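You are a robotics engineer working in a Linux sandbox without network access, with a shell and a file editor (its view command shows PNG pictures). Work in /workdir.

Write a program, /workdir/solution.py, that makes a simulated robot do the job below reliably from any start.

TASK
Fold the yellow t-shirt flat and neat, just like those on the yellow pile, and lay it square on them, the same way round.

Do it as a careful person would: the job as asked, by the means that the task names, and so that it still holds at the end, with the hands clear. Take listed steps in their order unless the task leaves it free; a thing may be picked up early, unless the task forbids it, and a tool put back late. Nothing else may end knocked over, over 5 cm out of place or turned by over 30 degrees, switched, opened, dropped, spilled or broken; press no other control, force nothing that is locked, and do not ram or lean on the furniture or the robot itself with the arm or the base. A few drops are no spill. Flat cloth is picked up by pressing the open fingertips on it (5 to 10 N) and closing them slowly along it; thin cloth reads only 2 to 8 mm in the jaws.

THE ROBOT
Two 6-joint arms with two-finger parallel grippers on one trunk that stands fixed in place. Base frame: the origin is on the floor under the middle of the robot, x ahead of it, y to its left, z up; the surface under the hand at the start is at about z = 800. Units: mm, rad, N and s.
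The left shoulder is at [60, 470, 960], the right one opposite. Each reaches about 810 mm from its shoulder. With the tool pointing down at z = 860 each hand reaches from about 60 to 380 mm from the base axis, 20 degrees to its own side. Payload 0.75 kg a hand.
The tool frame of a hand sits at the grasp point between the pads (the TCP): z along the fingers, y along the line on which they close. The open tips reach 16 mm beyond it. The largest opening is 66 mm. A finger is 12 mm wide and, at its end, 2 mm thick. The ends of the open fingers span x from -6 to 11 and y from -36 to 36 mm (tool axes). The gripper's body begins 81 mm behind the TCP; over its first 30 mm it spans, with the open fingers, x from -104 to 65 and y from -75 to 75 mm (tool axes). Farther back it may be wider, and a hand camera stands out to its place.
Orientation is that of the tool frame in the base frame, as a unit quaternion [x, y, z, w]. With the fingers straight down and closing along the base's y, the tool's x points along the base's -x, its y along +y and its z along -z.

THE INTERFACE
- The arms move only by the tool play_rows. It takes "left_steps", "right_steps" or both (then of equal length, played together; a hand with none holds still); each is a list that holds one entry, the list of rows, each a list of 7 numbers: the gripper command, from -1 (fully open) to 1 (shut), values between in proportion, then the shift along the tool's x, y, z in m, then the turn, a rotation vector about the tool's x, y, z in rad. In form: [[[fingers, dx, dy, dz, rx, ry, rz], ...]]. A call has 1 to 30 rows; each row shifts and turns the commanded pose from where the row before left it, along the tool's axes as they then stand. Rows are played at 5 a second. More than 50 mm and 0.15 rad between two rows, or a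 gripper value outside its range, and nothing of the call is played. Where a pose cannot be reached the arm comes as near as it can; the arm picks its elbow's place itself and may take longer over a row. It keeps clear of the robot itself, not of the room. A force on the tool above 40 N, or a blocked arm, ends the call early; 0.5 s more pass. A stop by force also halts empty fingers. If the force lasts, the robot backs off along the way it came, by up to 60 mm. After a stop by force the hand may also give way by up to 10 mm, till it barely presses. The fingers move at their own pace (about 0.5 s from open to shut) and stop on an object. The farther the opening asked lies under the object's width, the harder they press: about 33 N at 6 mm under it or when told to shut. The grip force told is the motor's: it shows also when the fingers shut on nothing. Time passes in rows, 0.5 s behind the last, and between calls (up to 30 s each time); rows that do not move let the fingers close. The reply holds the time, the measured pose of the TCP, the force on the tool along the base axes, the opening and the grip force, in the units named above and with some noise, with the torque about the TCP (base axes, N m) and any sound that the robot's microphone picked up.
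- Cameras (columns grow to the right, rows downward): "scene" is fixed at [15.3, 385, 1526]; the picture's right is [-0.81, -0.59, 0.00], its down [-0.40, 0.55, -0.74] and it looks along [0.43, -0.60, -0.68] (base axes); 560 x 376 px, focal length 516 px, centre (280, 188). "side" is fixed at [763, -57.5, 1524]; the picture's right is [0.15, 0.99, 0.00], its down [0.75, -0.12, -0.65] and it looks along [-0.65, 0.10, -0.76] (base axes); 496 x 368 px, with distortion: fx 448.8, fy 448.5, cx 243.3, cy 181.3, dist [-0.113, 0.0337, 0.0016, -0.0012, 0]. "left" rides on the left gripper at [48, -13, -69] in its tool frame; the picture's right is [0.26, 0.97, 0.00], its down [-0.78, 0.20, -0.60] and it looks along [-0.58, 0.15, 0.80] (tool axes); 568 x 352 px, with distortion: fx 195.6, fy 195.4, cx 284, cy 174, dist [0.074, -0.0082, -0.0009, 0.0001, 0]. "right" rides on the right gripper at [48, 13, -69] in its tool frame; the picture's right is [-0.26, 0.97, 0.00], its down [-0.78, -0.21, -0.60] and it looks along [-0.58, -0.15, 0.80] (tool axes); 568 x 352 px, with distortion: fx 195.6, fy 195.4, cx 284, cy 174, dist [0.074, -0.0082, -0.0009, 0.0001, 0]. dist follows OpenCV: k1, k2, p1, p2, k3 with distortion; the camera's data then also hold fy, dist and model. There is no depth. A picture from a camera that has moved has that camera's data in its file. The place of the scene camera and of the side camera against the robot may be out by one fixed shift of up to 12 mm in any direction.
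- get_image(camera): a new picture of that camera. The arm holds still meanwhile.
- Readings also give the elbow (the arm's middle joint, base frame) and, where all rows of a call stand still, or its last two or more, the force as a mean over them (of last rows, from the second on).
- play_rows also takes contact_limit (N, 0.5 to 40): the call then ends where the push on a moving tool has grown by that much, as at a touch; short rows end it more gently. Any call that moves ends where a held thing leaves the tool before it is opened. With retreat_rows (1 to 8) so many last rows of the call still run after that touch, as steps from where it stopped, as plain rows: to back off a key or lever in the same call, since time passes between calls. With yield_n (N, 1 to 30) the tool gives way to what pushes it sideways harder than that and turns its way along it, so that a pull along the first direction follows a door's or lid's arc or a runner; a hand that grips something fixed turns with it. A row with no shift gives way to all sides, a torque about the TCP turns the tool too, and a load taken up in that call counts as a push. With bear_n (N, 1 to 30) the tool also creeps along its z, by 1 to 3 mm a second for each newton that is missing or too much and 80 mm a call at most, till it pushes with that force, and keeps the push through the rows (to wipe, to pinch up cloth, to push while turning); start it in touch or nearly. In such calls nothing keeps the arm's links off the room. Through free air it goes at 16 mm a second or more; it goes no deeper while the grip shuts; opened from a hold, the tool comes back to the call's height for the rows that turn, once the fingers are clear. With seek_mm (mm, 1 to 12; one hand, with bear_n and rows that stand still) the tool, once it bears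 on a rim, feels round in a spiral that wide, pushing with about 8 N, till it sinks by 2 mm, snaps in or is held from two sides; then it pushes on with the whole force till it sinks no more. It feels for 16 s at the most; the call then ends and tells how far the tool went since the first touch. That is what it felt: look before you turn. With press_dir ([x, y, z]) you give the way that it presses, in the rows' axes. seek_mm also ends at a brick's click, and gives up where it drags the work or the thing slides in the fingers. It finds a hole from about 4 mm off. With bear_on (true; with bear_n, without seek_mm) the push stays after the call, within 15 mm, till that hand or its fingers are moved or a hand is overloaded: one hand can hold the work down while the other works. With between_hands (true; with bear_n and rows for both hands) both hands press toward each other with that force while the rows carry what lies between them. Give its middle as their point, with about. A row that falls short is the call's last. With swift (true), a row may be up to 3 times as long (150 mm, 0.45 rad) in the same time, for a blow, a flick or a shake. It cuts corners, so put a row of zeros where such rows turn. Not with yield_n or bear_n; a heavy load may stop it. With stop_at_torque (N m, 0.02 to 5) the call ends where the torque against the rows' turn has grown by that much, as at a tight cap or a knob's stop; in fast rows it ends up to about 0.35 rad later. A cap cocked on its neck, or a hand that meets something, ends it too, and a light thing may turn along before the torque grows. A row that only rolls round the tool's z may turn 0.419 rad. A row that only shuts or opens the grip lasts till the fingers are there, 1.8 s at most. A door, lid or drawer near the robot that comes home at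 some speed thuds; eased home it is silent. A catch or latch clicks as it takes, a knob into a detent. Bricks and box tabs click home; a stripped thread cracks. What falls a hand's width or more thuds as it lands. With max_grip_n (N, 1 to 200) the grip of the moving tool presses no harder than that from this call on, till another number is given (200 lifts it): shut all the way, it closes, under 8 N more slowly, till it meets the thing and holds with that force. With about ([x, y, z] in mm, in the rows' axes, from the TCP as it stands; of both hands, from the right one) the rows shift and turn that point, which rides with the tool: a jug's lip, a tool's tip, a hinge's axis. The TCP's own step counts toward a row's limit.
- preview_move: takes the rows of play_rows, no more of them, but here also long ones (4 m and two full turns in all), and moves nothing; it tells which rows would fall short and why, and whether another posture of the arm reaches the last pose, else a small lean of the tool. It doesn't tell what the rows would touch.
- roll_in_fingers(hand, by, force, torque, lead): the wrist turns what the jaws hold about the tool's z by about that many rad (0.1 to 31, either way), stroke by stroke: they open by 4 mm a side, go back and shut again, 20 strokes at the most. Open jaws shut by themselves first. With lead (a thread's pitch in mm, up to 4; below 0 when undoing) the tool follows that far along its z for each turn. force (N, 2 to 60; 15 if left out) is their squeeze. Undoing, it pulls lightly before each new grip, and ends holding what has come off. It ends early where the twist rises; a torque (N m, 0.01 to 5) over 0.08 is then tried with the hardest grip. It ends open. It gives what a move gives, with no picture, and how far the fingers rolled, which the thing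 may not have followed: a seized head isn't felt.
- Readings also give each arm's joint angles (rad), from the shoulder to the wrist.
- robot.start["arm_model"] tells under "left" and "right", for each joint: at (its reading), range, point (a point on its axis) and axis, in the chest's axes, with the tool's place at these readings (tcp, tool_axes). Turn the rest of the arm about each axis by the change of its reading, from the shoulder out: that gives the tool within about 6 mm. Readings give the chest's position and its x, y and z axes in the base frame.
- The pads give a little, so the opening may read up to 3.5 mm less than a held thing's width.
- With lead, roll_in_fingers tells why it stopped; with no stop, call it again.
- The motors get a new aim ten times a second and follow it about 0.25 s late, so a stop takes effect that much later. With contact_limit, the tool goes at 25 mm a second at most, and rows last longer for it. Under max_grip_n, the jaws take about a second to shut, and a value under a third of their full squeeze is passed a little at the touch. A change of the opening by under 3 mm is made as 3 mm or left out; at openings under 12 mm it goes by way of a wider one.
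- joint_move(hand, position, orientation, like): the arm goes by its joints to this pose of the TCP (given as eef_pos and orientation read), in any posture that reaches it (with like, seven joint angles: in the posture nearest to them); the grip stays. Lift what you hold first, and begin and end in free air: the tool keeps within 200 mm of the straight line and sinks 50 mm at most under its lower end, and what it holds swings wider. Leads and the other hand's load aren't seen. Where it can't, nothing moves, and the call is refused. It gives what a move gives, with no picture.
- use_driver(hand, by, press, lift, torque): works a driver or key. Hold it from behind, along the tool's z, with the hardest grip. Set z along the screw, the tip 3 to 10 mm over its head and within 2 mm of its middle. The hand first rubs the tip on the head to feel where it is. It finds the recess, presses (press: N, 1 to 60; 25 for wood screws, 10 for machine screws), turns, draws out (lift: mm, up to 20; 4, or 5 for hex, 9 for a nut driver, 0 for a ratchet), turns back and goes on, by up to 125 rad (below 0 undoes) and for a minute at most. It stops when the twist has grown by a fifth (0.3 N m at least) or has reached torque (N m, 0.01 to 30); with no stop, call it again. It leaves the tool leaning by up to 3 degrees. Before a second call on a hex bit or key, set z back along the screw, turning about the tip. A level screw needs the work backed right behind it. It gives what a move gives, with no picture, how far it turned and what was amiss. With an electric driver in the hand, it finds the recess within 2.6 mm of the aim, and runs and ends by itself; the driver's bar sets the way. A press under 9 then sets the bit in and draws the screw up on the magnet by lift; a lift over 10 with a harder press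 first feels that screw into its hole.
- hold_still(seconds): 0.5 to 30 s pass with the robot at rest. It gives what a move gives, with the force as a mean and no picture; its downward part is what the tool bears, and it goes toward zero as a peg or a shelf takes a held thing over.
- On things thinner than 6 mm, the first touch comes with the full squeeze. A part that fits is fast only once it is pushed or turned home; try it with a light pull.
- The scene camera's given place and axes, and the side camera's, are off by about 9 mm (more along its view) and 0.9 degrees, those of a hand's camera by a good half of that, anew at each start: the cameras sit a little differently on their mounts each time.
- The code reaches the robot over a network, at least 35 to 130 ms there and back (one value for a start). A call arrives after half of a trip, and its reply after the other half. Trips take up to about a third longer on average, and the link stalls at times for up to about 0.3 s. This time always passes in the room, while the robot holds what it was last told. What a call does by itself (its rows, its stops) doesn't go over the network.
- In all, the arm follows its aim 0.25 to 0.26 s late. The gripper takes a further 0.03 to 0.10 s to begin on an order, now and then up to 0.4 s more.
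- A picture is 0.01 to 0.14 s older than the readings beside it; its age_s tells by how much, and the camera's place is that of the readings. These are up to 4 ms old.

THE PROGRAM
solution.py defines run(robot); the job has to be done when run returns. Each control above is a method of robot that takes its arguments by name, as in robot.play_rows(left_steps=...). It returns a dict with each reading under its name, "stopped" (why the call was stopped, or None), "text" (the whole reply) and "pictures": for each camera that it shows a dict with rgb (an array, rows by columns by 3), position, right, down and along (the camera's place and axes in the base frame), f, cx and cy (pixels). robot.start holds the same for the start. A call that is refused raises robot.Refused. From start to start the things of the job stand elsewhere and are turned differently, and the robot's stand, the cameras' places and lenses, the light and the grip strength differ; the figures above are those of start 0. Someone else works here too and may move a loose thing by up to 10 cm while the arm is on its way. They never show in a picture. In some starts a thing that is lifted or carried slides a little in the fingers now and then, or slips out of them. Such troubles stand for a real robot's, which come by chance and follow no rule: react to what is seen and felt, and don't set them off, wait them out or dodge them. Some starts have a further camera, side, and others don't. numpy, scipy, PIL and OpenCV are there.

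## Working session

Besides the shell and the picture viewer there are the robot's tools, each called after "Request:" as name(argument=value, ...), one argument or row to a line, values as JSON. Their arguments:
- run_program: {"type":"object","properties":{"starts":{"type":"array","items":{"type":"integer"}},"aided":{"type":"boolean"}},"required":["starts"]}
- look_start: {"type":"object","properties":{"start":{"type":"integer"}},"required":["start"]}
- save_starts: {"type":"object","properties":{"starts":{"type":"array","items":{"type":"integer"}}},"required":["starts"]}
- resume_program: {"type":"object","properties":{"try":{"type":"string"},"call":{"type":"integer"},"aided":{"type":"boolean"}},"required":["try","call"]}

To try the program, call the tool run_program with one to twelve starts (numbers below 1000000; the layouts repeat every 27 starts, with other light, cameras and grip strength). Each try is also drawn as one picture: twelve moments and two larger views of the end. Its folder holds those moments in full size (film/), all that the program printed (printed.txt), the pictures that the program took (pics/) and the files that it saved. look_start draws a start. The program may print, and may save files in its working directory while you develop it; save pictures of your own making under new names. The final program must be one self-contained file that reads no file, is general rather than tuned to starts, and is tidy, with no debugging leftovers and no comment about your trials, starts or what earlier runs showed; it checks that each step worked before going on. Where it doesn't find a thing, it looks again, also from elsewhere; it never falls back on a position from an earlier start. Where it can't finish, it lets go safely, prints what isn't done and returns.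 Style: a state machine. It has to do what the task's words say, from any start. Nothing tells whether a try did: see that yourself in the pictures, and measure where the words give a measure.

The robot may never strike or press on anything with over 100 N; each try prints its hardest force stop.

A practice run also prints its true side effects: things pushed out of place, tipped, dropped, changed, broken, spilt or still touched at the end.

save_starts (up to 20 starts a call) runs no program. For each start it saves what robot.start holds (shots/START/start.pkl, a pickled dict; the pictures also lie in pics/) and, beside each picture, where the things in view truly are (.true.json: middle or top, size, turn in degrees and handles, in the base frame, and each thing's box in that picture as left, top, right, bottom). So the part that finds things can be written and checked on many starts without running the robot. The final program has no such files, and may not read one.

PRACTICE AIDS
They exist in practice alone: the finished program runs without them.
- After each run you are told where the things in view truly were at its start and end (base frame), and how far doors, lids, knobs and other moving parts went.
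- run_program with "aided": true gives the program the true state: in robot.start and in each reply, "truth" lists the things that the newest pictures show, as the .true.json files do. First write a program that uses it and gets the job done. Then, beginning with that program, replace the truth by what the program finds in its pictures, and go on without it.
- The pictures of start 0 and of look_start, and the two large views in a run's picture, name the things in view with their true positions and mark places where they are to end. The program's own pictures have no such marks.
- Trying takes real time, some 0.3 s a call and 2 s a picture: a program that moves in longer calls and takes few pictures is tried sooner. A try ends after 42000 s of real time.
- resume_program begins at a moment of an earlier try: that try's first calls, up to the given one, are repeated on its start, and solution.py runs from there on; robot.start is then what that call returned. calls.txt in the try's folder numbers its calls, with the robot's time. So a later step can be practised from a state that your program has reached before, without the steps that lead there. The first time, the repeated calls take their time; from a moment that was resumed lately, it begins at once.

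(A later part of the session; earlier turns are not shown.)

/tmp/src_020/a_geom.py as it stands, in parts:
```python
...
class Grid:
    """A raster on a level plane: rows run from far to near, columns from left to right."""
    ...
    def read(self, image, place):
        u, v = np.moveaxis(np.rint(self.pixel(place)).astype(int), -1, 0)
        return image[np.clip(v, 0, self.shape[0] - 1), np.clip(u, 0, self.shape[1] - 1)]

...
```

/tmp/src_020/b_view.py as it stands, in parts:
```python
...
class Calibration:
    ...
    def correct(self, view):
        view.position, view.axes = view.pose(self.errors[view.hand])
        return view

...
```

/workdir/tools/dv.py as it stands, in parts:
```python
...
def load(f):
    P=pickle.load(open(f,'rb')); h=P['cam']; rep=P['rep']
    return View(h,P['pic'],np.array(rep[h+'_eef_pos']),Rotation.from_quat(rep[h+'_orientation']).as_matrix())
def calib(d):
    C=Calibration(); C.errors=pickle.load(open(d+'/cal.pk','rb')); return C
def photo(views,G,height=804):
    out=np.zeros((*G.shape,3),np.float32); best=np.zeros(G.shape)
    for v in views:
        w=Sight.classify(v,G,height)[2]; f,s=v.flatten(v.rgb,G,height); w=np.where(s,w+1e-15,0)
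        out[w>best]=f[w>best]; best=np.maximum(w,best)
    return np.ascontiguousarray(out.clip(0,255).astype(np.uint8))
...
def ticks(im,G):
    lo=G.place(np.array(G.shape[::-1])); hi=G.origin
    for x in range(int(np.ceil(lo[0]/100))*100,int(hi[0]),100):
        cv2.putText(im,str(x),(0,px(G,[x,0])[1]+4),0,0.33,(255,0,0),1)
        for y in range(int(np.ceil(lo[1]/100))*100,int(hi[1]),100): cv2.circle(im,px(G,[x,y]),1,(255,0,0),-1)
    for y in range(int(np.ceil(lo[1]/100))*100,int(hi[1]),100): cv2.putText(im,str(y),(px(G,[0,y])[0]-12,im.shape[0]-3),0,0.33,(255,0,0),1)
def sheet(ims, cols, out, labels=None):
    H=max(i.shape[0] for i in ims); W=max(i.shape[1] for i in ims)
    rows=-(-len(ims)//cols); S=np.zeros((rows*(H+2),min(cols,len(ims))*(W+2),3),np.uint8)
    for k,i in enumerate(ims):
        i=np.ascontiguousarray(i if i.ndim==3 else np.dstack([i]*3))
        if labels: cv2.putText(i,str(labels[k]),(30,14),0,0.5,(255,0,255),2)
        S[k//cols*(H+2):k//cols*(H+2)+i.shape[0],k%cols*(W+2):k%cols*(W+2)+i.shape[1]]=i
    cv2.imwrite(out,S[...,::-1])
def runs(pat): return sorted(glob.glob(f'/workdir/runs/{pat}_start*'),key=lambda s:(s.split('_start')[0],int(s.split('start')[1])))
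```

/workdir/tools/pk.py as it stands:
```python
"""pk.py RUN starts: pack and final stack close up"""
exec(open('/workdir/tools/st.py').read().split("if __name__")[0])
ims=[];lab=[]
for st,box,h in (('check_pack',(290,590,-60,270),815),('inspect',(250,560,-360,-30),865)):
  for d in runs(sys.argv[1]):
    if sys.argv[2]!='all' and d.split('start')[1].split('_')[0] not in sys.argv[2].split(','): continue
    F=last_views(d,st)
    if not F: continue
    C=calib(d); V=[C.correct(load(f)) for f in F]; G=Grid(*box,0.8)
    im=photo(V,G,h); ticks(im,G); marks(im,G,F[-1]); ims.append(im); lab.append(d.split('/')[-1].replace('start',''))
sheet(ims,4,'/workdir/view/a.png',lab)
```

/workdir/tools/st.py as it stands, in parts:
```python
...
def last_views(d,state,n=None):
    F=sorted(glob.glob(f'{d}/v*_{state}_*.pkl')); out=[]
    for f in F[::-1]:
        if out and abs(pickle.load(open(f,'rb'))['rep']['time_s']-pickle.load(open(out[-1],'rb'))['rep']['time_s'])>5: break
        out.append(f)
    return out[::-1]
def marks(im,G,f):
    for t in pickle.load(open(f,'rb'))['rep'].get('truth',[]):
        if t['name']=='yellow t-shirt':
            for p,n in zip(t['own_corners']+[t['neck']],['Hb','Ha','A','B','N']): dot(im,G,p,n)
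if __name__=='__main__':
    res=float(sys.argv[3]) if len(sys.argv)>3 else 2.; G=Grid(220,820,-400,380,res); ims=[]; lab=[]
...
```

View /workdir/view/a.png

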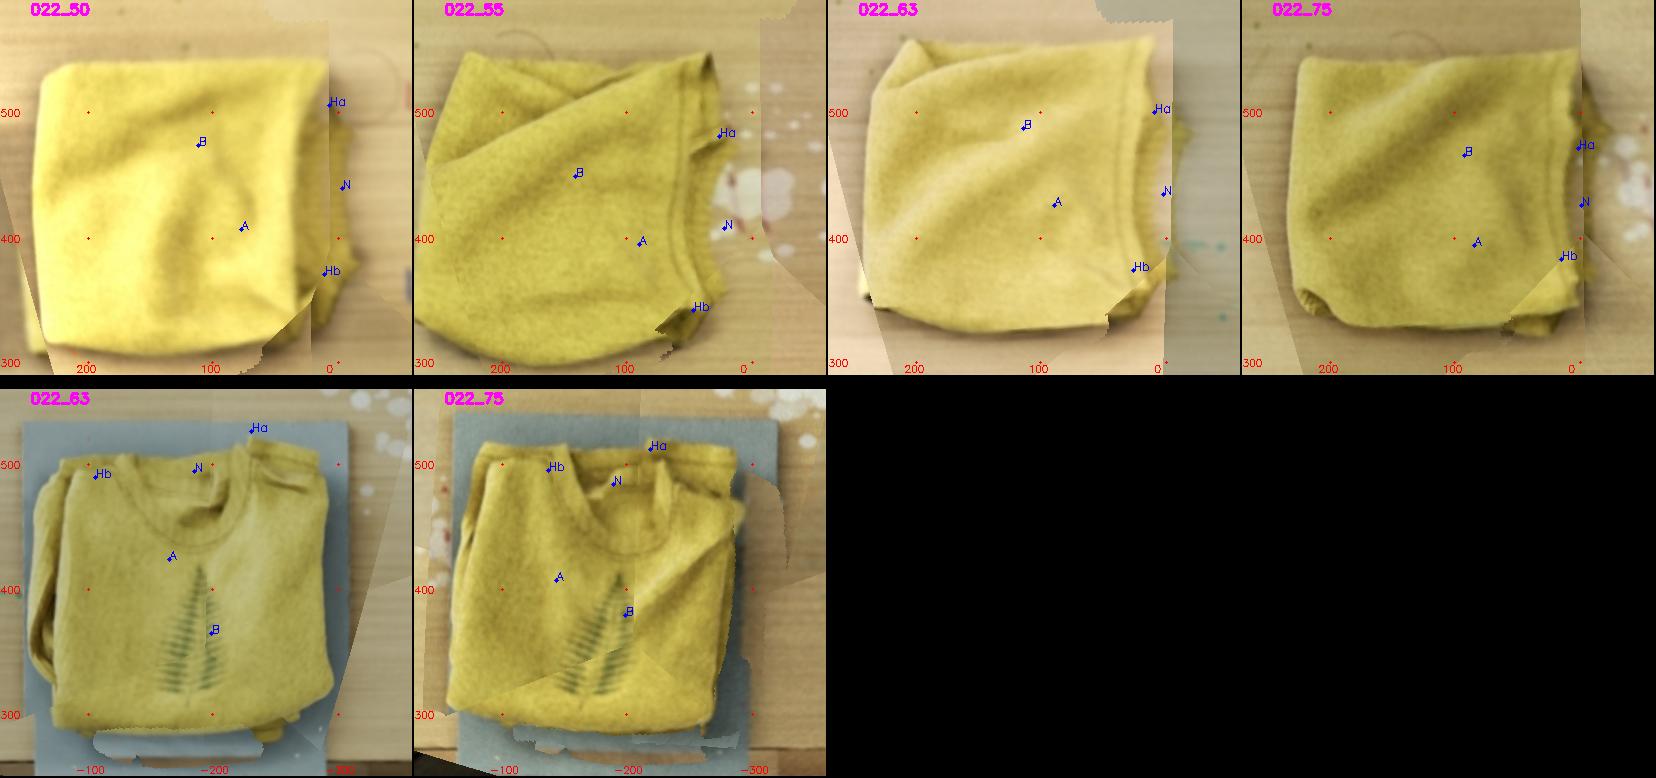

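```bash
cd /workdir; export OMP_NUM_THREADS=1; python3 tools/pk.py 021 all; python3 - <<'E'
import pickle,glob
for d in ['runs/022_start63','runs/021_start32']:
    f=sorted(glob.glob(d+'/v*_inspect_*.pkl'))[-1]
    for t in pickle.load(open(f,'rb'))['rep']['truth']:
        if 'yellow' in t['name'] or 'folded' in t['name']: print(t)
E
ls runs/022_start63 | head -80
```

```text
{'name': 'yellow t-shirt', 'centre': [394.0, -180.0, 866.0], 'corners': [[294.0, -73.0, 858.0], [318.0, -293.0, 855.0], [518.0, -286.0, 845.0], [497.0, -71.0, 852.0]], 'top_z': 899.0, 'own_corners': [[490.0, -106.0, 859.0], [526.0, -231.0, 865.0], [424.0, -165.0, 861.0], [365.0, -199.0, 857.0]], 'lies_open': 0.28, 'neck': [494.0, -185.0, 857.0]}
{'name': 'folded yellow t-shirt', 'centre': [404.0, -170.0, 840.0], 'size': [215.0, 244.0, 21.0], 'yaw': -89.0, 'tilt': 0, 'foot_top_z': [830.0, 850.0]}
{'name': 'folded yellow t-shirt', 'centre': [402.0, -178.0, 819.0], 'size': [215.0, 244.0, 21.0], 'yaw': -91.0, 'tilt': 0, 'foot_top_z': [807.0, 831.0]}
{'name': 'yellow t-shirt', 'centre': [402.0, -183.0, 864.0], 'corners': [[316.0, -279.0, 871.0], [524.0, -290.0, 855.0], [521.0, -86.0, 851.0], [311.0, -68.0, 848.0]], 'top_z': 891.0, 'own_corners': [[517.0, -138.0, 861.0], [527.0, -236.0, 862.0], [414.0, -140.0, 863.0], [395.0, -212.0, 863.0]], 'lies_open': 0.28, 'neck': [510.0, -216.0, 856.0]}
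{'name': 'folded yellow t-shirt', 'centre': [411.0, -193.0, 840.0], 'size': [215.0, 244.0, 21.0], 'yaw': -89.0, 'tilt': 0, 'foot_top_z': [830.0, 850.0]}
{'name': 'folded yellow t-shirt', 'centre': [409.0, -201.0, 819.0], 'size': [215.0, 244.0, 21.0], 'yaw': -91.0, 'tilt': 0, 'foot_top_z': [807.0, 831.0]}
cal.pk
calls.txt
film
film.png
k028_trail_side.png
k030_take_tail_side.png
k036_take_tail_side.png
k038_spread_side.png
k049_lay_flat_side.png
k051_lay_flat_side.png
k053_lay_flat_side.png
k055_lay_flat_side.png
k069_trail_side.png
k071_take_tail_side.png
k077_take_tail_side.png
k079_trail_side.png
k081_take_tail_side.png
k087_take_tail_side.png
k089_spread_side.png
k100_lay_flat_side.png
k102_lay_flat_side.png
k104_lay_flat_side.png
k106_lay_flat_side.png
k114_lay_flat_side.png
k116_lay_flat_side.png
k118_lay_flat_side.png
k120_lay_flat_side.png
k131_fold_near_side.png
k133_fold_near_side.png
k144_fold_half_side.png
k146_fold_half_side.png
k150_fold_half_side.png
k182_stack_side.png
k184_stack_side.png
k186_stack_side.png
k190_stack_side.png
k192_stack_side.png
log.txt
pics
printed.txt
s000_calibrate.pk
s018_pick_up.pk
s026_trail.pk
s028_take_tail.pk
s036_spread.pk
s042_assess.pk
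s045_lay_flat.pk
s056_assess.pk
s059_pick_up.pk
s067_trail.pk
s069_take_tail.pk
s077_trail.pk
s079_take_tail.pk
s087_spread.pk
s093_assess.pk
s096_lay_flat.pk
s107_assess.pk
s110_lay_flat.pk
s121_assess.pk
s127_fold_near.pk
s134_check_strip.pk
s140_fold_half.pk
s151_check_pack.pk
s157_fetch_pile.pk
s178_stack.pk
s193_inspect.pk
s199_put_back.pk
s213_recover.pk
solution.py
v001_calibrate_left.pkl
v002_calibrate_right.pkl
v003_calibrate_left.pkl
v004_calibrate_right.pkl
v005_calibrate_left.pkl
v006_calibrate_right.pkl
v007_calibrate_left.pkl
v008_calibrate_right.pkl
v009_calibrate_left.pkl
v010_calibrate_right.pkl
v011_calibrate_left.pkl
```

View /workdir/view/a.png

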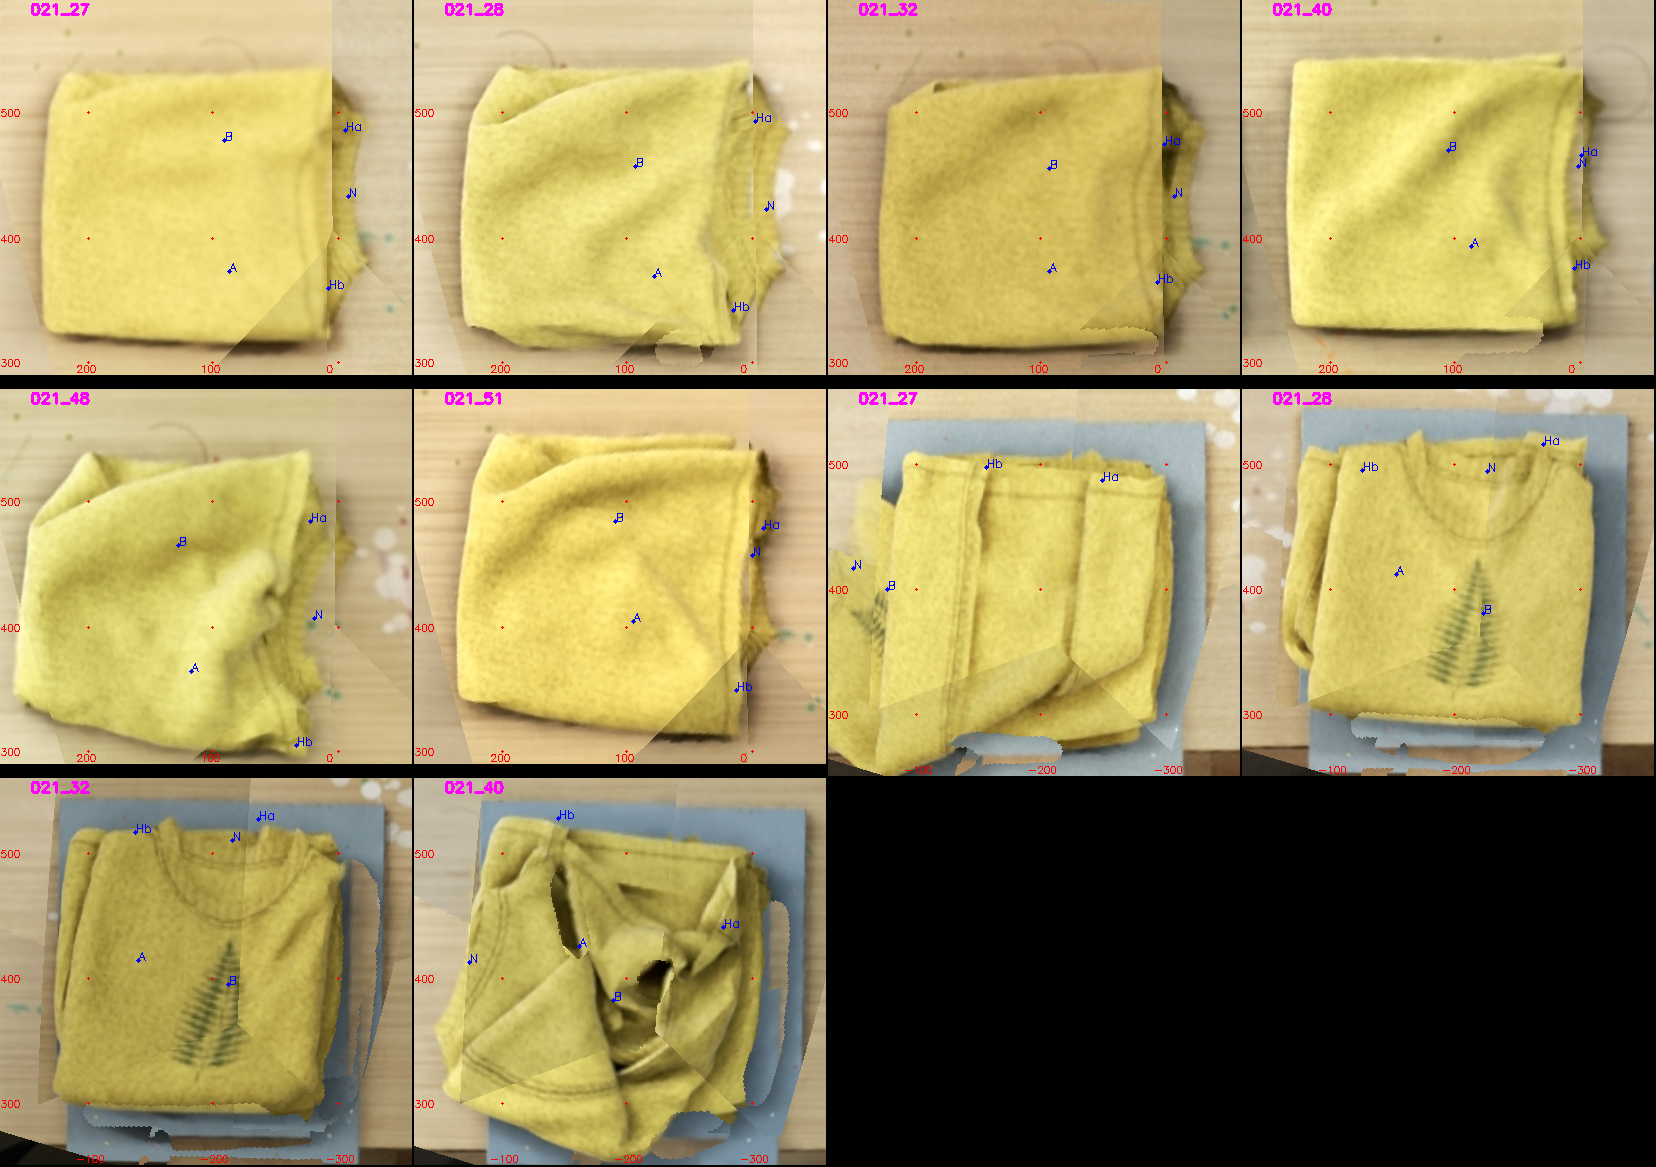

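```bash
cd /workdir; export OMP_NUM_THREADS=1; cat tools/mont.py tools/crop.py; ls runs/022_start*/k*fold_half* runs/021_start*/k*fold_half*; grep -A22 "== fold_half" runs/022_start63/log.txt | cut -c1-220
```

```text
import sys, cv2, numpy as np, pickle
# mont.py out cols scale files...
out, cols, sc = sys.argv[1], int(sys.argv[2]), float(sys.argv[3])
ims=[]
for f in sys.argv[4:]:
    im = pickle.load(open(f,'rb'))['pic']['rgb'][...,::-1].copy() if f.endswith('pkl') else cv2.imread(f)
    im = cv2.resize(im,None,fx=sc,fy=sc,interpolation=cv2.INTER_CUBIC if sc>1 else cv2.INTER_AREA)
    cv2.putText(im,f.split('/')[-1].rsplit('.',1)[0],(4,16),0,0.55,(0,0,255),2); ims.append(im)
H=max(i.shape[0] for i in ims); W=max(i.shape[1] for i in ims)
rows=-(-len(ims)//cols); S=np.zeros((rows*H,cols*W,3),np.uint8)
for k,i in enumerate(ims): S[k//cols*H:k//cols*H+i.shape[0],k%cols*W:k%cols*W+i.shape[1]]=i
cv2.imwrite(out,S)
"""crop.py out cols scale x0,y0,x1,y1 files"""
import sys,cv2,numpy as np,os
out,cols,sc=sys.argv[1],int(sys.argv[2]),float(sys.argv[3]); x0,y0,x1,y1=eval(sys.argv[4]); ims=[]
for f in sys.argv[5:]:
    im=cv2.resize(cv2.imread(f)[y0:y1,x0:x1],None,fx=sc,fy=sc,interpolation=cv2.INTER_CUBIC); cv2.putText(im,f.split('/')[-2][:3]+f.split('start')[1].split('/')[0].rjust(3,'_')+' '+os.path.basename(f)[:-4],(3,14),0,.5,(0,0,255),1); ims.append(im)
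ims+=[ims[0]*0]*(-len(ims)%cols); cv2.imwrite(out,np.vstack([np.hstack(ims[i:i+cols]) for i in range(0,len(ims),cols)]))
runs/021_start27/k114_fold_half_side.png
runs/021_start27/k116_fold_half_side.png
runs/021_start27/k120_fold_half_side.png
runs/021_start28/k115_fold_half_side.png
runs/021_start28/k117_fold_half_side.png
runs/021_start28/k121_fold_half_side.png
runs/021_start32/k096_fold_half_side.png
runs/021_start32/k098_fold_half_side.png
runs/021_start32/k102_fold_half_side.png
runs/021_start40/k099_fold_half_side.png
runs/021_start40/k101_fold_half_side.png
runs/021_start40/k105_fold_half_side.png
runs/021_start48/k093_fold_half_side.png
runs/021_start48/k095_fold_half_side.png
runs/021_start48/k099_fold_half_side.png
runs/021_start51/k114_fold_half_side.png
runs/021_start51/k116_fold_half_side.png
runs/021_start51/k120_fold_half_side.png
runs/022_start50/k174_fold_half_side.png
runs/022_start50/k176_fold_half_side.png
runs/022_start50/k180_fold_half_side.png
runs/022_start55/k154_fold_half_side.png
runs/022_start55/k156_fold_half_side.png
runs/022_start55/k160_fold_half_side.png
runs/022_start63/k144_fold_half_side.png
runs/022_start63/k146_fold_half_side.png
runs/022_start63/k150_fold_half_side.png
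runs/022_start75/k100_fold_half_side.png
runs/022_start75/k102_fold_half_side.png
runs/022_start75/k106_fold_half_side.png
== fold_half call 140 t 194.2
   truth [[384, 156, 812], [468, 144, 808], [412, -226, 805], [471, -195, 825]] neck [425.0, -310.0, 802.0] top 835.0 corners [[329, 161, 811], [327, -295, 809], [546, -295, 812], [534, 155, 811]]
   board truth [481.0, -589.0, 804.0] 10.0 top [481.0, -582.0, 840.0] -79.0 seen (array([ 480., -588.]), 10)
  #141 rows=7 t=196.9 dt=2.7 wall=3857
      l [512, 160, 847, 1, 0, -6] err=[ 0.2 -1.4  6.3] F=[1.3 0.2 1.2] open=44.7
      r [337, 167, 852, 31, 36, 22] err=[3.8 1.  5.1] F=[-0.4  0.9  1. ] open=44.9   
  #142 rows=13 t=200.6 dt=3.7 wall=3945
      l [510, 145, 792, 1, 0, -12] err=[ 4.3 -3.3 10.2] F=[0.3 0.7 7.6] open=4.8
      r [344, 150, 799, 31, 36, 22] err=[0.4 7.4 8.8] F=[-0.6  4.   8.5] open=2.0   
  #143 rows=11 t=203.4 dt=2.8 wall=4036
      l [511, 242, 1115, 0, 4, -14] err=[2.1 0.5 2.5] F=[-6.2  1.8 -3.8] open=4.5
      r [340, 242, 1115, 0, 51, 61] err=[-2.3  2.3  1.2] F=[-1.2 -4.2 -1.1] open=1.7   
  #145 rows=11 t=206.4 dt=3.0 wall=4120
      l [511, 112, 925, -2, 0, -12] err=[ 0.8 -0.9  0.4] F=[-5.4  4.3 -1.1] open=4.5
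      r [340, 112, 925, -20, 36, 22] err=[1.1 2.5 2.2] F=[1.2 6.  0.9] open=1.5   
   collar -8.019159230557989 expected -16.01915923055799 side 555.6335652662908 ahead 23.20260533579267
  #149 rows=6 t=208.6 dt=2.2 wall=4189
      l [535, 39, 848, -3, 5, -16] err=[ 3.3 -2.4  5.5] F=[ 0.5 -1.   0.3] open=4.5
      r [363, 39, 848, -33, 36, 22] err=[-0.8  1.2  2.5] F=[ 1.   3.8 -1.9] open=1.5   
  #151 rows=5 t=210.3 dt=1.7 wall=4231
      l [535, 9, 936, -3, 12, -23] err=[ 2.6  0.3 -2.9] F=[ 5.3 -3.9  0.5] open=29.5
      r [363, 9, 936, -33, 36, 22] err=[4.  0.8 2.7] F=[-0.8  0.5 -0.9] open=29.5   
== check_pack call 151 t 210.3
```

```bash
cd /workdir; python3 tools/crop.py view/a.png 3 2.2 130,80,400,290 runs/022_start63/k*fold_half* runs/022_start55/k*fold_half* runs/021_start27/k*fold_half*
```

```text
(no output)
```

View /workdir/view/a.png

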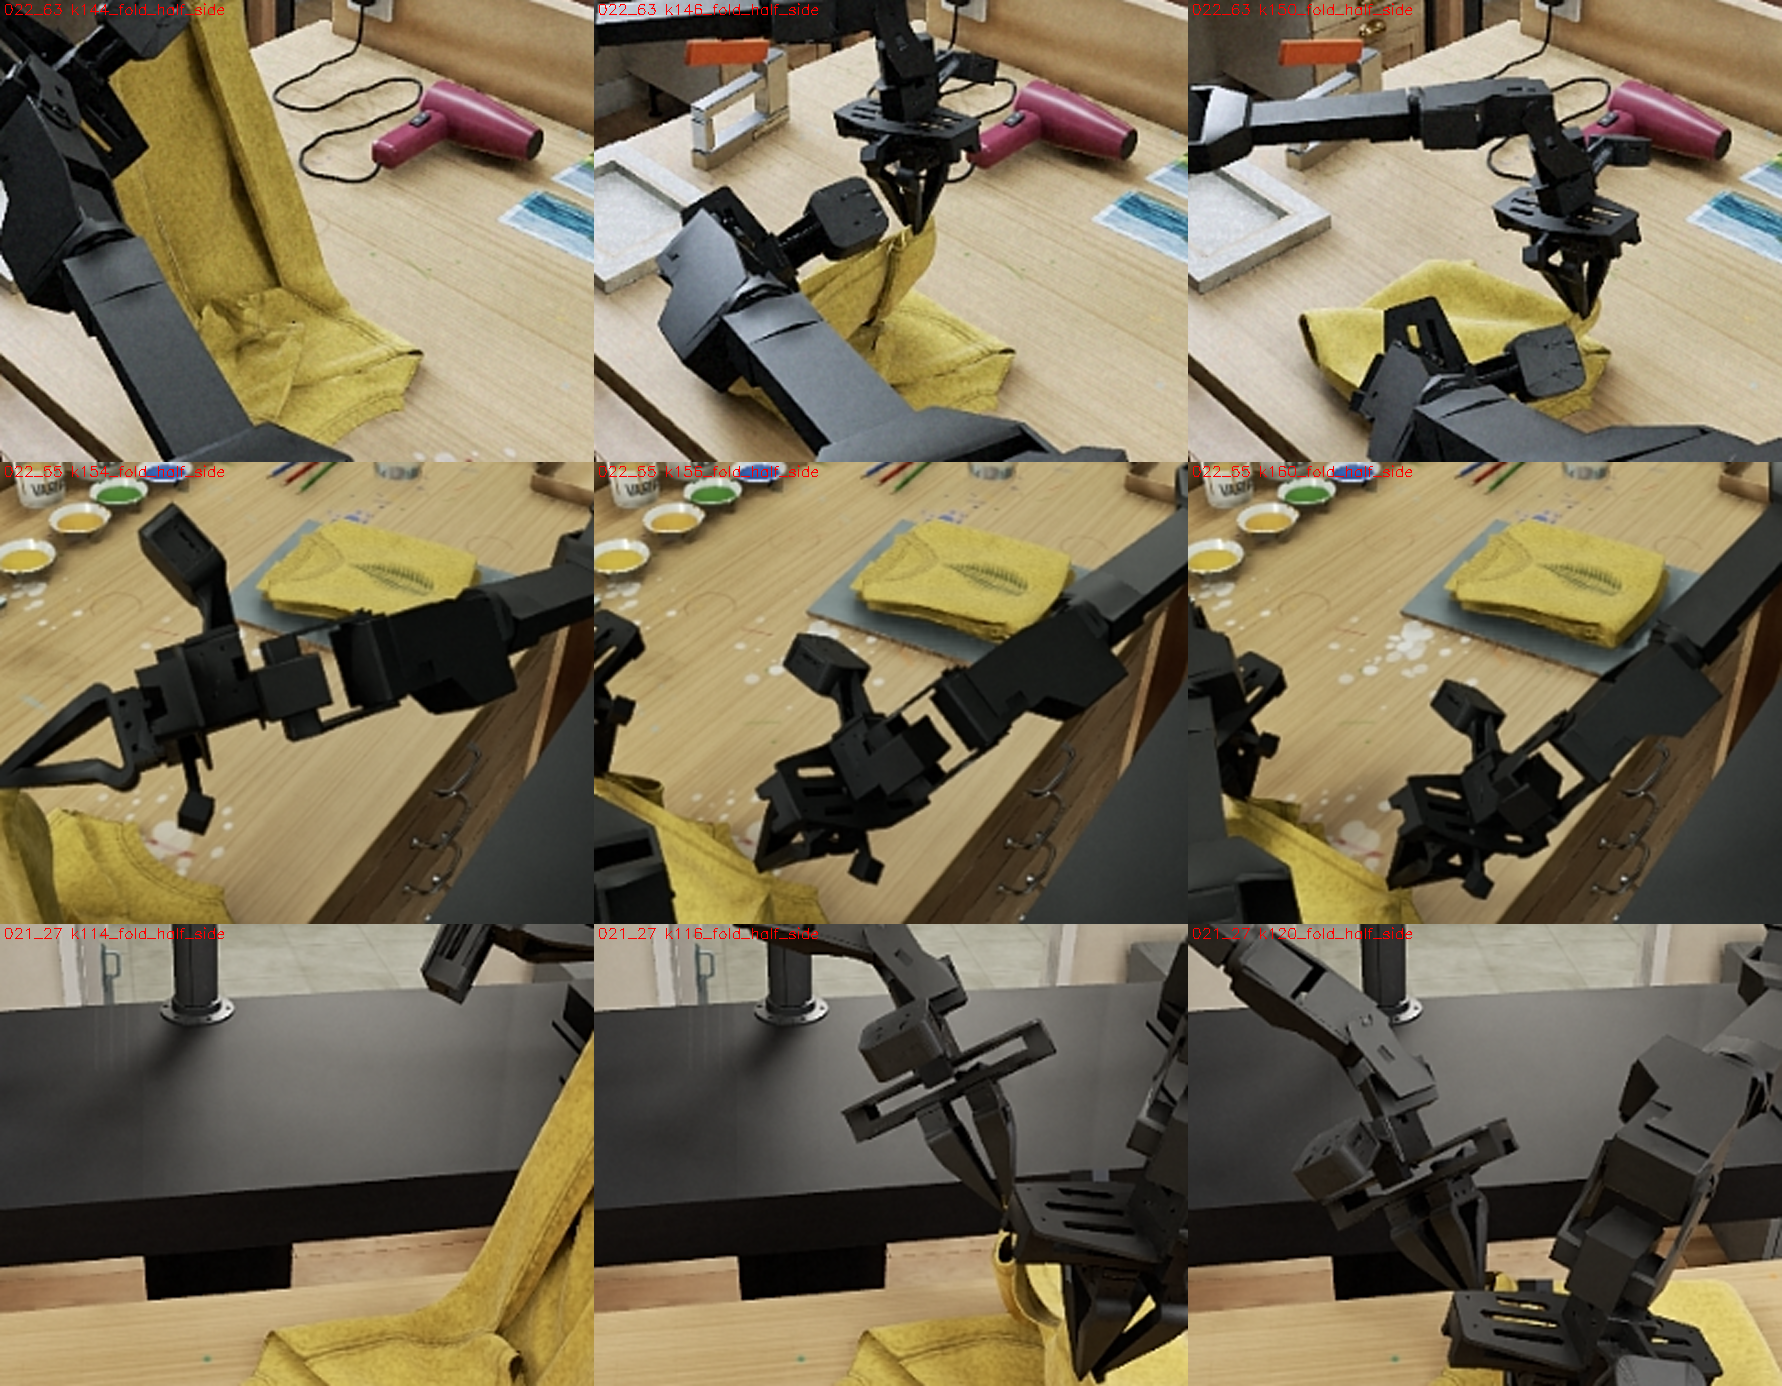

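```bash
cd /workdir; for d in runs/021_start* runs/022_start*; do if grep -q "== fold_half" $d/log.txt; then echo $d; grep -A24 -m1 "== fold_half" $d/log.txt | grep -v "#\|board\|==" | cut -c1-170 | sed -n '1p;4,7p;10,12p'; grep -A1 -m1 "== check_pack" $d/log.txt | tail -1| cut -c1-190; fi; done
```

```text
runs/021_start27
   truth [[389, 148, 820], [479, 150, 807], [375, -225, 807], [474, -212, 825]] neck [435.0, -320.0, 802.0] top 825.0 corners [[332, 155, 803], [332, -308, 804], [534, -3
      l [516, 149, 792, 0, 0, -12] err=[ 4.7 -0.6 12.1] F=[ 0.4  2.4 12.9] open=2.9
      r [358, 147, 799, 30, 36, 21] err=[1.2 6.7 8.2] F=[3.3 9.  9.3] open=2.6   
      l [517, 236, 1115, 0, 5, -15] err=[-0.1  2.4  3.4] F=[-3.8  1.5 -1.5] open=2.7
      r [354, 236, 1115, 0, 52, 60] err=[-2.5  1.9  0.3] F=[-1.1 -6.4  0.1] open=2.2   
   collar -15.895576533712642 expected -21.895576533712642
      l [517, 20, 854, 0, 4, -16] err=[-0.3  1.1  4.5] F=[-6.9  6.1 -0.4] open=2.7
      r [354, 20, 854, -30, 36, 21] err=[-0.1  0.6  0.5] F=[ 2.   5.4 -2.3] open=2.2   
   truth [[360, 8, 807], [486, -6, 813], [373, 87, 805], [478, 91, 815]] neck [433.0, -8.0, 802.0] top 844.0 corners [[326, 227, 817], [317, 2, 815], [526, -2, 821], [528, 215, 808]]
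runs/021_start28
   truth [[370, 152, 817], [477, 145, 807], [374, -229, 808], [458, -208, 818]] neck [429.0, -318.0, 802.0] top 828.0 corners [[325, 155, 805], [322, -301, 813], [529, -3
      l [512, 147, 792, 0, 0, -12] err=[ 5.5 -3.5 12.7] F=[-0.1  1.5 15.7] open=4.1
      r [357, 145, 799, 30, 36, 21] err=[-0.1  8.  11.8] F=[2.6 8.2 8.9] open=2.2   
      l [514, 237, 1115, 0, 4, -14] err=[1.6 1.2 2.1] F=[-4.  1. -2.] open=2.4
      r [352, 237, 1115, 0, 52, 60] err=[-2.   0.1  8.4] F=[-1.9 -6.8 -1.4] open=1.9   
   collar -23.127486741774646 expected -21.127486741774646
      l [514, 13, 854, 0, 4, -16] err=[ 1.9 -0.2  2.6] F=[-4.8  3.6  0.6] open=2.4
      r [352, 13, 854, -30, 36, 21] err=[-0.2  1.7  4.7] F=[ 1.9  4.4 -2.1] open=1.9   
   truth [[342, 15, 820], [493, -3, 812], [369, 78, 805], [457, 93, 815]] neck [423.0, -12.0, 802.0] top 849.0 corners [[323, 224, 816], [304, 10, 828], [531, 3, 821], [527, 197, 805]]
runs/021_start32
   truth [[392, 158, 813], [470, 152, 809], [389, -213, 807], [466, -203, 823]] neck [451.0, -308.0, 802.0] top 827.0 corners [[335, 162, 802], [338, -296, 805], [544, -2
      l [515, 145, 792, 1, 0, -12] err=[ 6.5 -1.3 12.8] F=[ 1.7  0.9 13.9] open=3.0
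      r [362, 148, 799, 31, 36, 22] err=[-0.7  9.   9.8] F=[1.7 9.1 9.1] open=2.1   
      l [517, 235, 1115, 0, 6, -15] err=[-1.6  2.5  1. ] F=[-5.2  3.  -3.9] open=2.3
      r [358, 235, 1115, 0, 52, 61] err=[-0.9 -1.4  2.7] F=[-2.3 -5.1 -0.1] open=2.1   
   collar -21.36397820619038 expected -23.36397820619038
      l [517, 15, 854, -3, 5, -16] err=[ 2.1 -1.3  5.4] F=[ 1.1 -0.7  1.4] open=2.3
      r [358, 15, 854, -33, 36, 22] err=[-1.5  2.3  2.1] F=[ 1.5  4.  -1.4] open=2.1   
   truth [[364, 7, 806], [475, 1, 815], [373, 93, 807], [456, 93, 817]] neck [433.0, -7.0, 802.0] top 843.0 corners [[318, 221, 816], [324, 1, 818], [531, 4, 821], [505, 223, 813]]
runs/021_start40
   truth [[399, 154, 815], [479, 150, 818], [391, -227, 806], [469, -209, 821]] neck [454.0, -314.0, 802.0] top 829.0 corners [[341, 159, 802], [342, -299, 804], [547, -3
      l [518, 149, 792, 1, 0, -12] err=[ 3.8 -1.5  9.2] F=[2.5 0.9 7.9] open=4.8
      r [364, 146, 799, 31, 36, 21] err=[ 4.1  6.8 10. ] F=[ 1.9  5.7 10.3] open=2.9   
      l [519, 234, 1115, 0, 5, -15] err=[1.1 2.  1.8] F=[-5.5  1.8 -4.4] open=4.6
      r [360, 234, 1115, 0, 53, 60] err=[ 0.8  0.9 -2. ] F=[-1.3 -5.7 -0.1] open=2.6   
   collar -10.362340239428136 expected -24.362340239428136
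      l [519, 26, 854, 0, 4, -16] err=[ 0.1 -0.1  6.3] F=[ 0.  -0.4  0.9] open=4.6
      r [360, 26, 854, -30, 36, 21] err=[2.2 0.6 0.8] F=[ 1.4  4.1 -2.4] open=2.6   
   truth [[376, 4, 804], [466, -1, 805], [393, 87, 805], [470, 105, 813]] neck [457.0, 1.0, 802.0] top 835.0 corners [[333, 223, 821], [338, 1, 811], [534, -4, 823], [544, 228, 816]]
runs/021_start48
   truth [[298, 136, 812], [471, 164, 807], [371, -206, 806], [464, -176, 821]] neck [428.0, -296.0, 802.0] top 836.0 corners [[312, 162, 825], [327, -283, 808], [532, -2
      l [514, 161, 792, 1, 0, -12] err=[ 6.7 -2.2 12.3] F=[ 2.1  0.7 12.2] open=3.8
      r [333, 153, 799, 31, 36, 21] err=[-0.5  5.9  6.6] F=[1.8 7.9 8.6] open=2.7   
      l [515, 246, 1115, 0, 4, -14] err=[ 2.1 -0.2  5.6] F=[-3.   0.9 -1.7] open=2.7
      r [328, 246, 1115, 0, 52, 63] err=[-0.1  0.3  2.6] F=[-1.1 -6.4 -0.6] open=2.4   
   collar 2.4048335733720023 expected -11.595166426627998
      l [515, 38, 854, 1, 2, -13] err=[ 0.6 -1.4  4. ] F=[-4.7  4.3 -0.1] open=2.7
      r [328, 38, 854, -29, 36, 21] err=[0.7 1.8 1.8] F=[ 0.5  4.4 -1.3] open=2.4   
   truth [[305, 33, 818], [484, 22, 824], [364, 117, 805], [465, 128, 815]] neck [407.0, 19.0, 802.0] top 849.0 corners [[290, 29, 805], [511, 13, 808], [531, 207, 813], [336, 261, 810]]
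runs/021_start51
   truth [[375, 155, 815], [473, 147, 806], [394, -218, 810], [473, -201, 818]] neck [449.0, -310.0, 802.0] top 824.0 corners [[332, 159, 803], [338, -296, 807], [551, -2
      l [515, 151, 792, 1, 0, -12] err=[ 3.6 -1.9 10.4] F=[ 1.8  1.9 13.6] open=4.4
      r [356, 149, 799, 31, 36, 22] err=[-0.1  8.7 11.1] F=[1.5 7.5 9.2] open=2.5   
      l [517, 237, 1115, 0, 4, -14] err=[-0.7  0.3  3.4] F=[-2.1  0.3 -1.3] open=4.4
      r [352, 237, 1115, 0, 52, 61] err=[-1.1  0.1  1.3] F=[-0.4 -4.   0.5] open=2.3   
   collar -16.85632040532846 expected -20.85632040532846
      l [517, 19, 854, -1, 5, -16] err=[ 0.4 -1.6  4.5] F=[-0.3  0.   0.9] open=4.4
      r [352, 19, 854, -31, 36, 22] err=[-0.2  1.  -0.2] F=[ 1.8  4.6 -1.1] open=2.3   
   truth [[349, 12, 804], [479, -9, 812], [404, 95, 808], [484, 109, 815]] neck [457.0, 0.0, 802.0] top 848.0 corners [[319, 6, 807], [547, -8, 812], [557, 206, 807], [346, 229, 815]]
runs/022_start50
   truth [[382, 150, 809], [483, 147, 807], [397, -233, 811], [466, -201, 818]] neck [427.0, -312.0, 802.0] top 833.0 corners [[340, 160, 803], [326, -299, 804], [546, -2
      l [504, 147, 792, 2, 0, -12] err=[ 7.7 -2.  14.5] F=[-0.3  1.7  3.3] open=2.0
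      r [348, 152, 799, 32, 36, 22] err=[1.3 6.2 6.9] F=[1.2 8.  6.8] open=2.7   
      l [505, 241, 1115, 0, 2, -13] err=[-4.5  2.8 15.9] F=[-5.4  2.3 -3.8] open=2.0
      r [344, 241, 1115, 0, 51, 61] err=[-6.2 -0.5  0.5] F=[-1.  -6.5 -1.1] open=2.7   
   collar -9.496113366682266 expected -17.496113366682266 side 546.5026162524919 ahead 20.06259155507672
      l [526, 38, 848, -4, 3, -15] err=[ 5.5 -1.  18.2] F=[-6.   5.3 -0.6] open=2.0
      r [364, 38, 848, -34, 36, 22] err=[2.1 2.4 4.3] F=[ 2.   4.9 -1.7] open=2.7   
   truth [[371, 11, 824], [506, 7, 813], [407, 77, 807], [474, 112, 816]] neck [440.0, -4.0, 802.0] top 850.0 corners [[328, 228, 819], [339, 8, 804], [547, 7, 823], [549, 218, 808]]
runs/022_start55
   truth [[361, 145, 813], [456, 135, 806], [396, -247, 807], [444, -190, 827]] neck [415.0, -312.0, 802.0] top 845.0 corners [[327, 158, 811], [315, -298, 809], [527, -2
      l [506, 143, 792, 0, 0, -12] err=[ 7.1 -2.4  9.9] F=[ 2.2  0.6 13.5] open=2.8
      r [349, 147, 799, 30, 36, 21] err=[-2.3  6.9  9.6] F=[1.1 8.2 7.5] open=2.2   
      l [508, 240, 1115, 0, 2, -13] err=[ 1.8 -2.7  8. ] F=[-1.2 -0.2  0. ] open=2.5
      r [344, 240, 1115, 0, 52, 60] err=[-1.4  0.6  8.5] F=[-0.9 -6.2 -0.5] open=2.2   
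   collar 8.152618698169476 expected -17.847381301830524 side 538.0 ahead 9.443769761498288
      l [517, 55, 848, -2, 0, -12] err=[ 3.6 -1.5  5.3] F=[-6.5  4.3 -0.4] open=2.5
      r [354, 55, 848, -32, 36, 21] err=[-1.6  1.3  6.3] F=[ 0.6  5.  -2. ] open=2.2   
   truth [[342, 47, 821], [481, 26, 823], [395, 90, 807], [449, 141, 819]] neck [408.0, 22.0, 802.0] top 853.0 corners [[310, 47, 808], [521, 29, 812], [540, 222, 813], [325, 263, 819]]
runs/022_start63
   truth [[384, 156, 812], [468, 144, 808], [412, -226, 805], [471, -195, 825]] neck [425.0, -310.0, 802.0] top 835.0 corners [[329, 161, 811], [327, -295, 809], [546, -2
      l [510, 145, 792, 1, 0, -12] err=[ 4.3 -3.3 10.2] F=[0.3 0.7 7.6] open=4.8
      r [344, 150, 799, 31, 36, 22] err=[0.4 7.4 8.8] F=[-0.6  4.   8.5] open=2.0   
      l [511, 242, 1115, 0, 4, -14] err=[2.1 0.5 2.5] F=[-6.2  1.8 -3.8] open=4.5
      r [340, 242, 1115, 0, 51, 61] err=[-2.3  2.3  1.2] F=[-1.2 -4.2 -1.1] open=1.7   
   collar -8.019159230557989 expected -16.01915923055799 side 555.6335652662908 ahead 23.20260533579267
      l [535, 39, 848, -3, 5, -16] err=[ 3.3 -2.4  5.5] F=[ 0.5 -1.   0.3] open=4.5
      r [363, 39, 848, -33, 36, 22] err=[-0.8  1.2  2.5] F=[ 1.   3.8 -1.9] open=1.5   
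   truth [[374, 26, 808], [500, 9, 812], [426, 89, 805], [488, 114, 815]] neck [435.0, 2.0, 802.0] top 847.0 corners [[339, 24, 809], [557, 13, 809], [558, 209, 814], [348, 238, 836]]
runs/022_start75
   truth [[388, 152, 815], [452, 142, 817], [390, -231, 811], [456, -213, 814]] neck [426.0, -311.0, 802.0] top 826.0 corners [[330, 158, 802], [316, -295, 809], [540, -2
      l [508, 141, 792, 1, 0, -12] err=[ 2.8 -1.4 10.1] F=[ 0.5  1.9 13.4] open=3.8
      r [358, 146, 799, 31, 36, 22] err=[-0.4  7.5  6.9] F=[1.1 6.9 7.5] open=2.2   
      l [509, 236, 1115, 0, 4, -14] err=[-1.   0.   0.5] F=[-6.2  2.5 -5.5] open=3.6
      r [354, 236, 1115, 0, 52, 60] err=[ 2.8 -0.4  7.1] F=[-0.5 -2.3 -0.2] open=2.1   
   collar -13.73008142016181 expected -21.73008142016181 side 545.6890855277313 ahead 15.262954963959544
      l [525, 33, 848, -3, 3, -15] err=[-0.8 -2.3  3.7] F=[-1.6  1.9  0.7] open=3.6
      r [369, 33, 848, -33, 36, 22] err=[2.2 0.7 4.9] F=[ 2.5  3.7 -2.2] open=2.1   
   truth [[383, 15, 806], [472, 1, 808], [394, 84, 810], [466, 92, 815]] neck [426.0, -1.0, 802.0] top 845.0 corners [[317, 23, 809], [540, 8, 809], [538, 220, 810], [339, 222, 815]]
```

```bash
cd /workdir; export OMP_NUM_THREADS=1; cat > tools/hf.py <<'E'
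"""hf.py RUNS: strip before and pack after the half fold"""
exec(open('/workdir/tools/st.py').read().split("if __name__")[0])
ims=[];lab=[]
for R in sys.argv[1].split(','):
  for d in runs(R):
    F=last_views(d,'check_pack'); F0=last_views(d,'check_strip')
    if not F or not F0: continue
    C=calib(d); row=[]
    for FF,box,h in ((F0,(290,590,-350,190),807),(F,(290,590,-60,270),815)):
        V=[C.correct(load(f)) for f in FF]; G=Grid(*box,1.4); im=photo(V,G,h); ticks(im,G); marks(im,G,FF[-1]); row.append(im)
    ims.append(np.hstack(row)); lab.append(d.split('/')[-1].replace('start',''))
sheet(ims,3,'/workdir/view/a.png',lab)
E
python3 tools/hf.py 021,022
```

```text
(no output)
```

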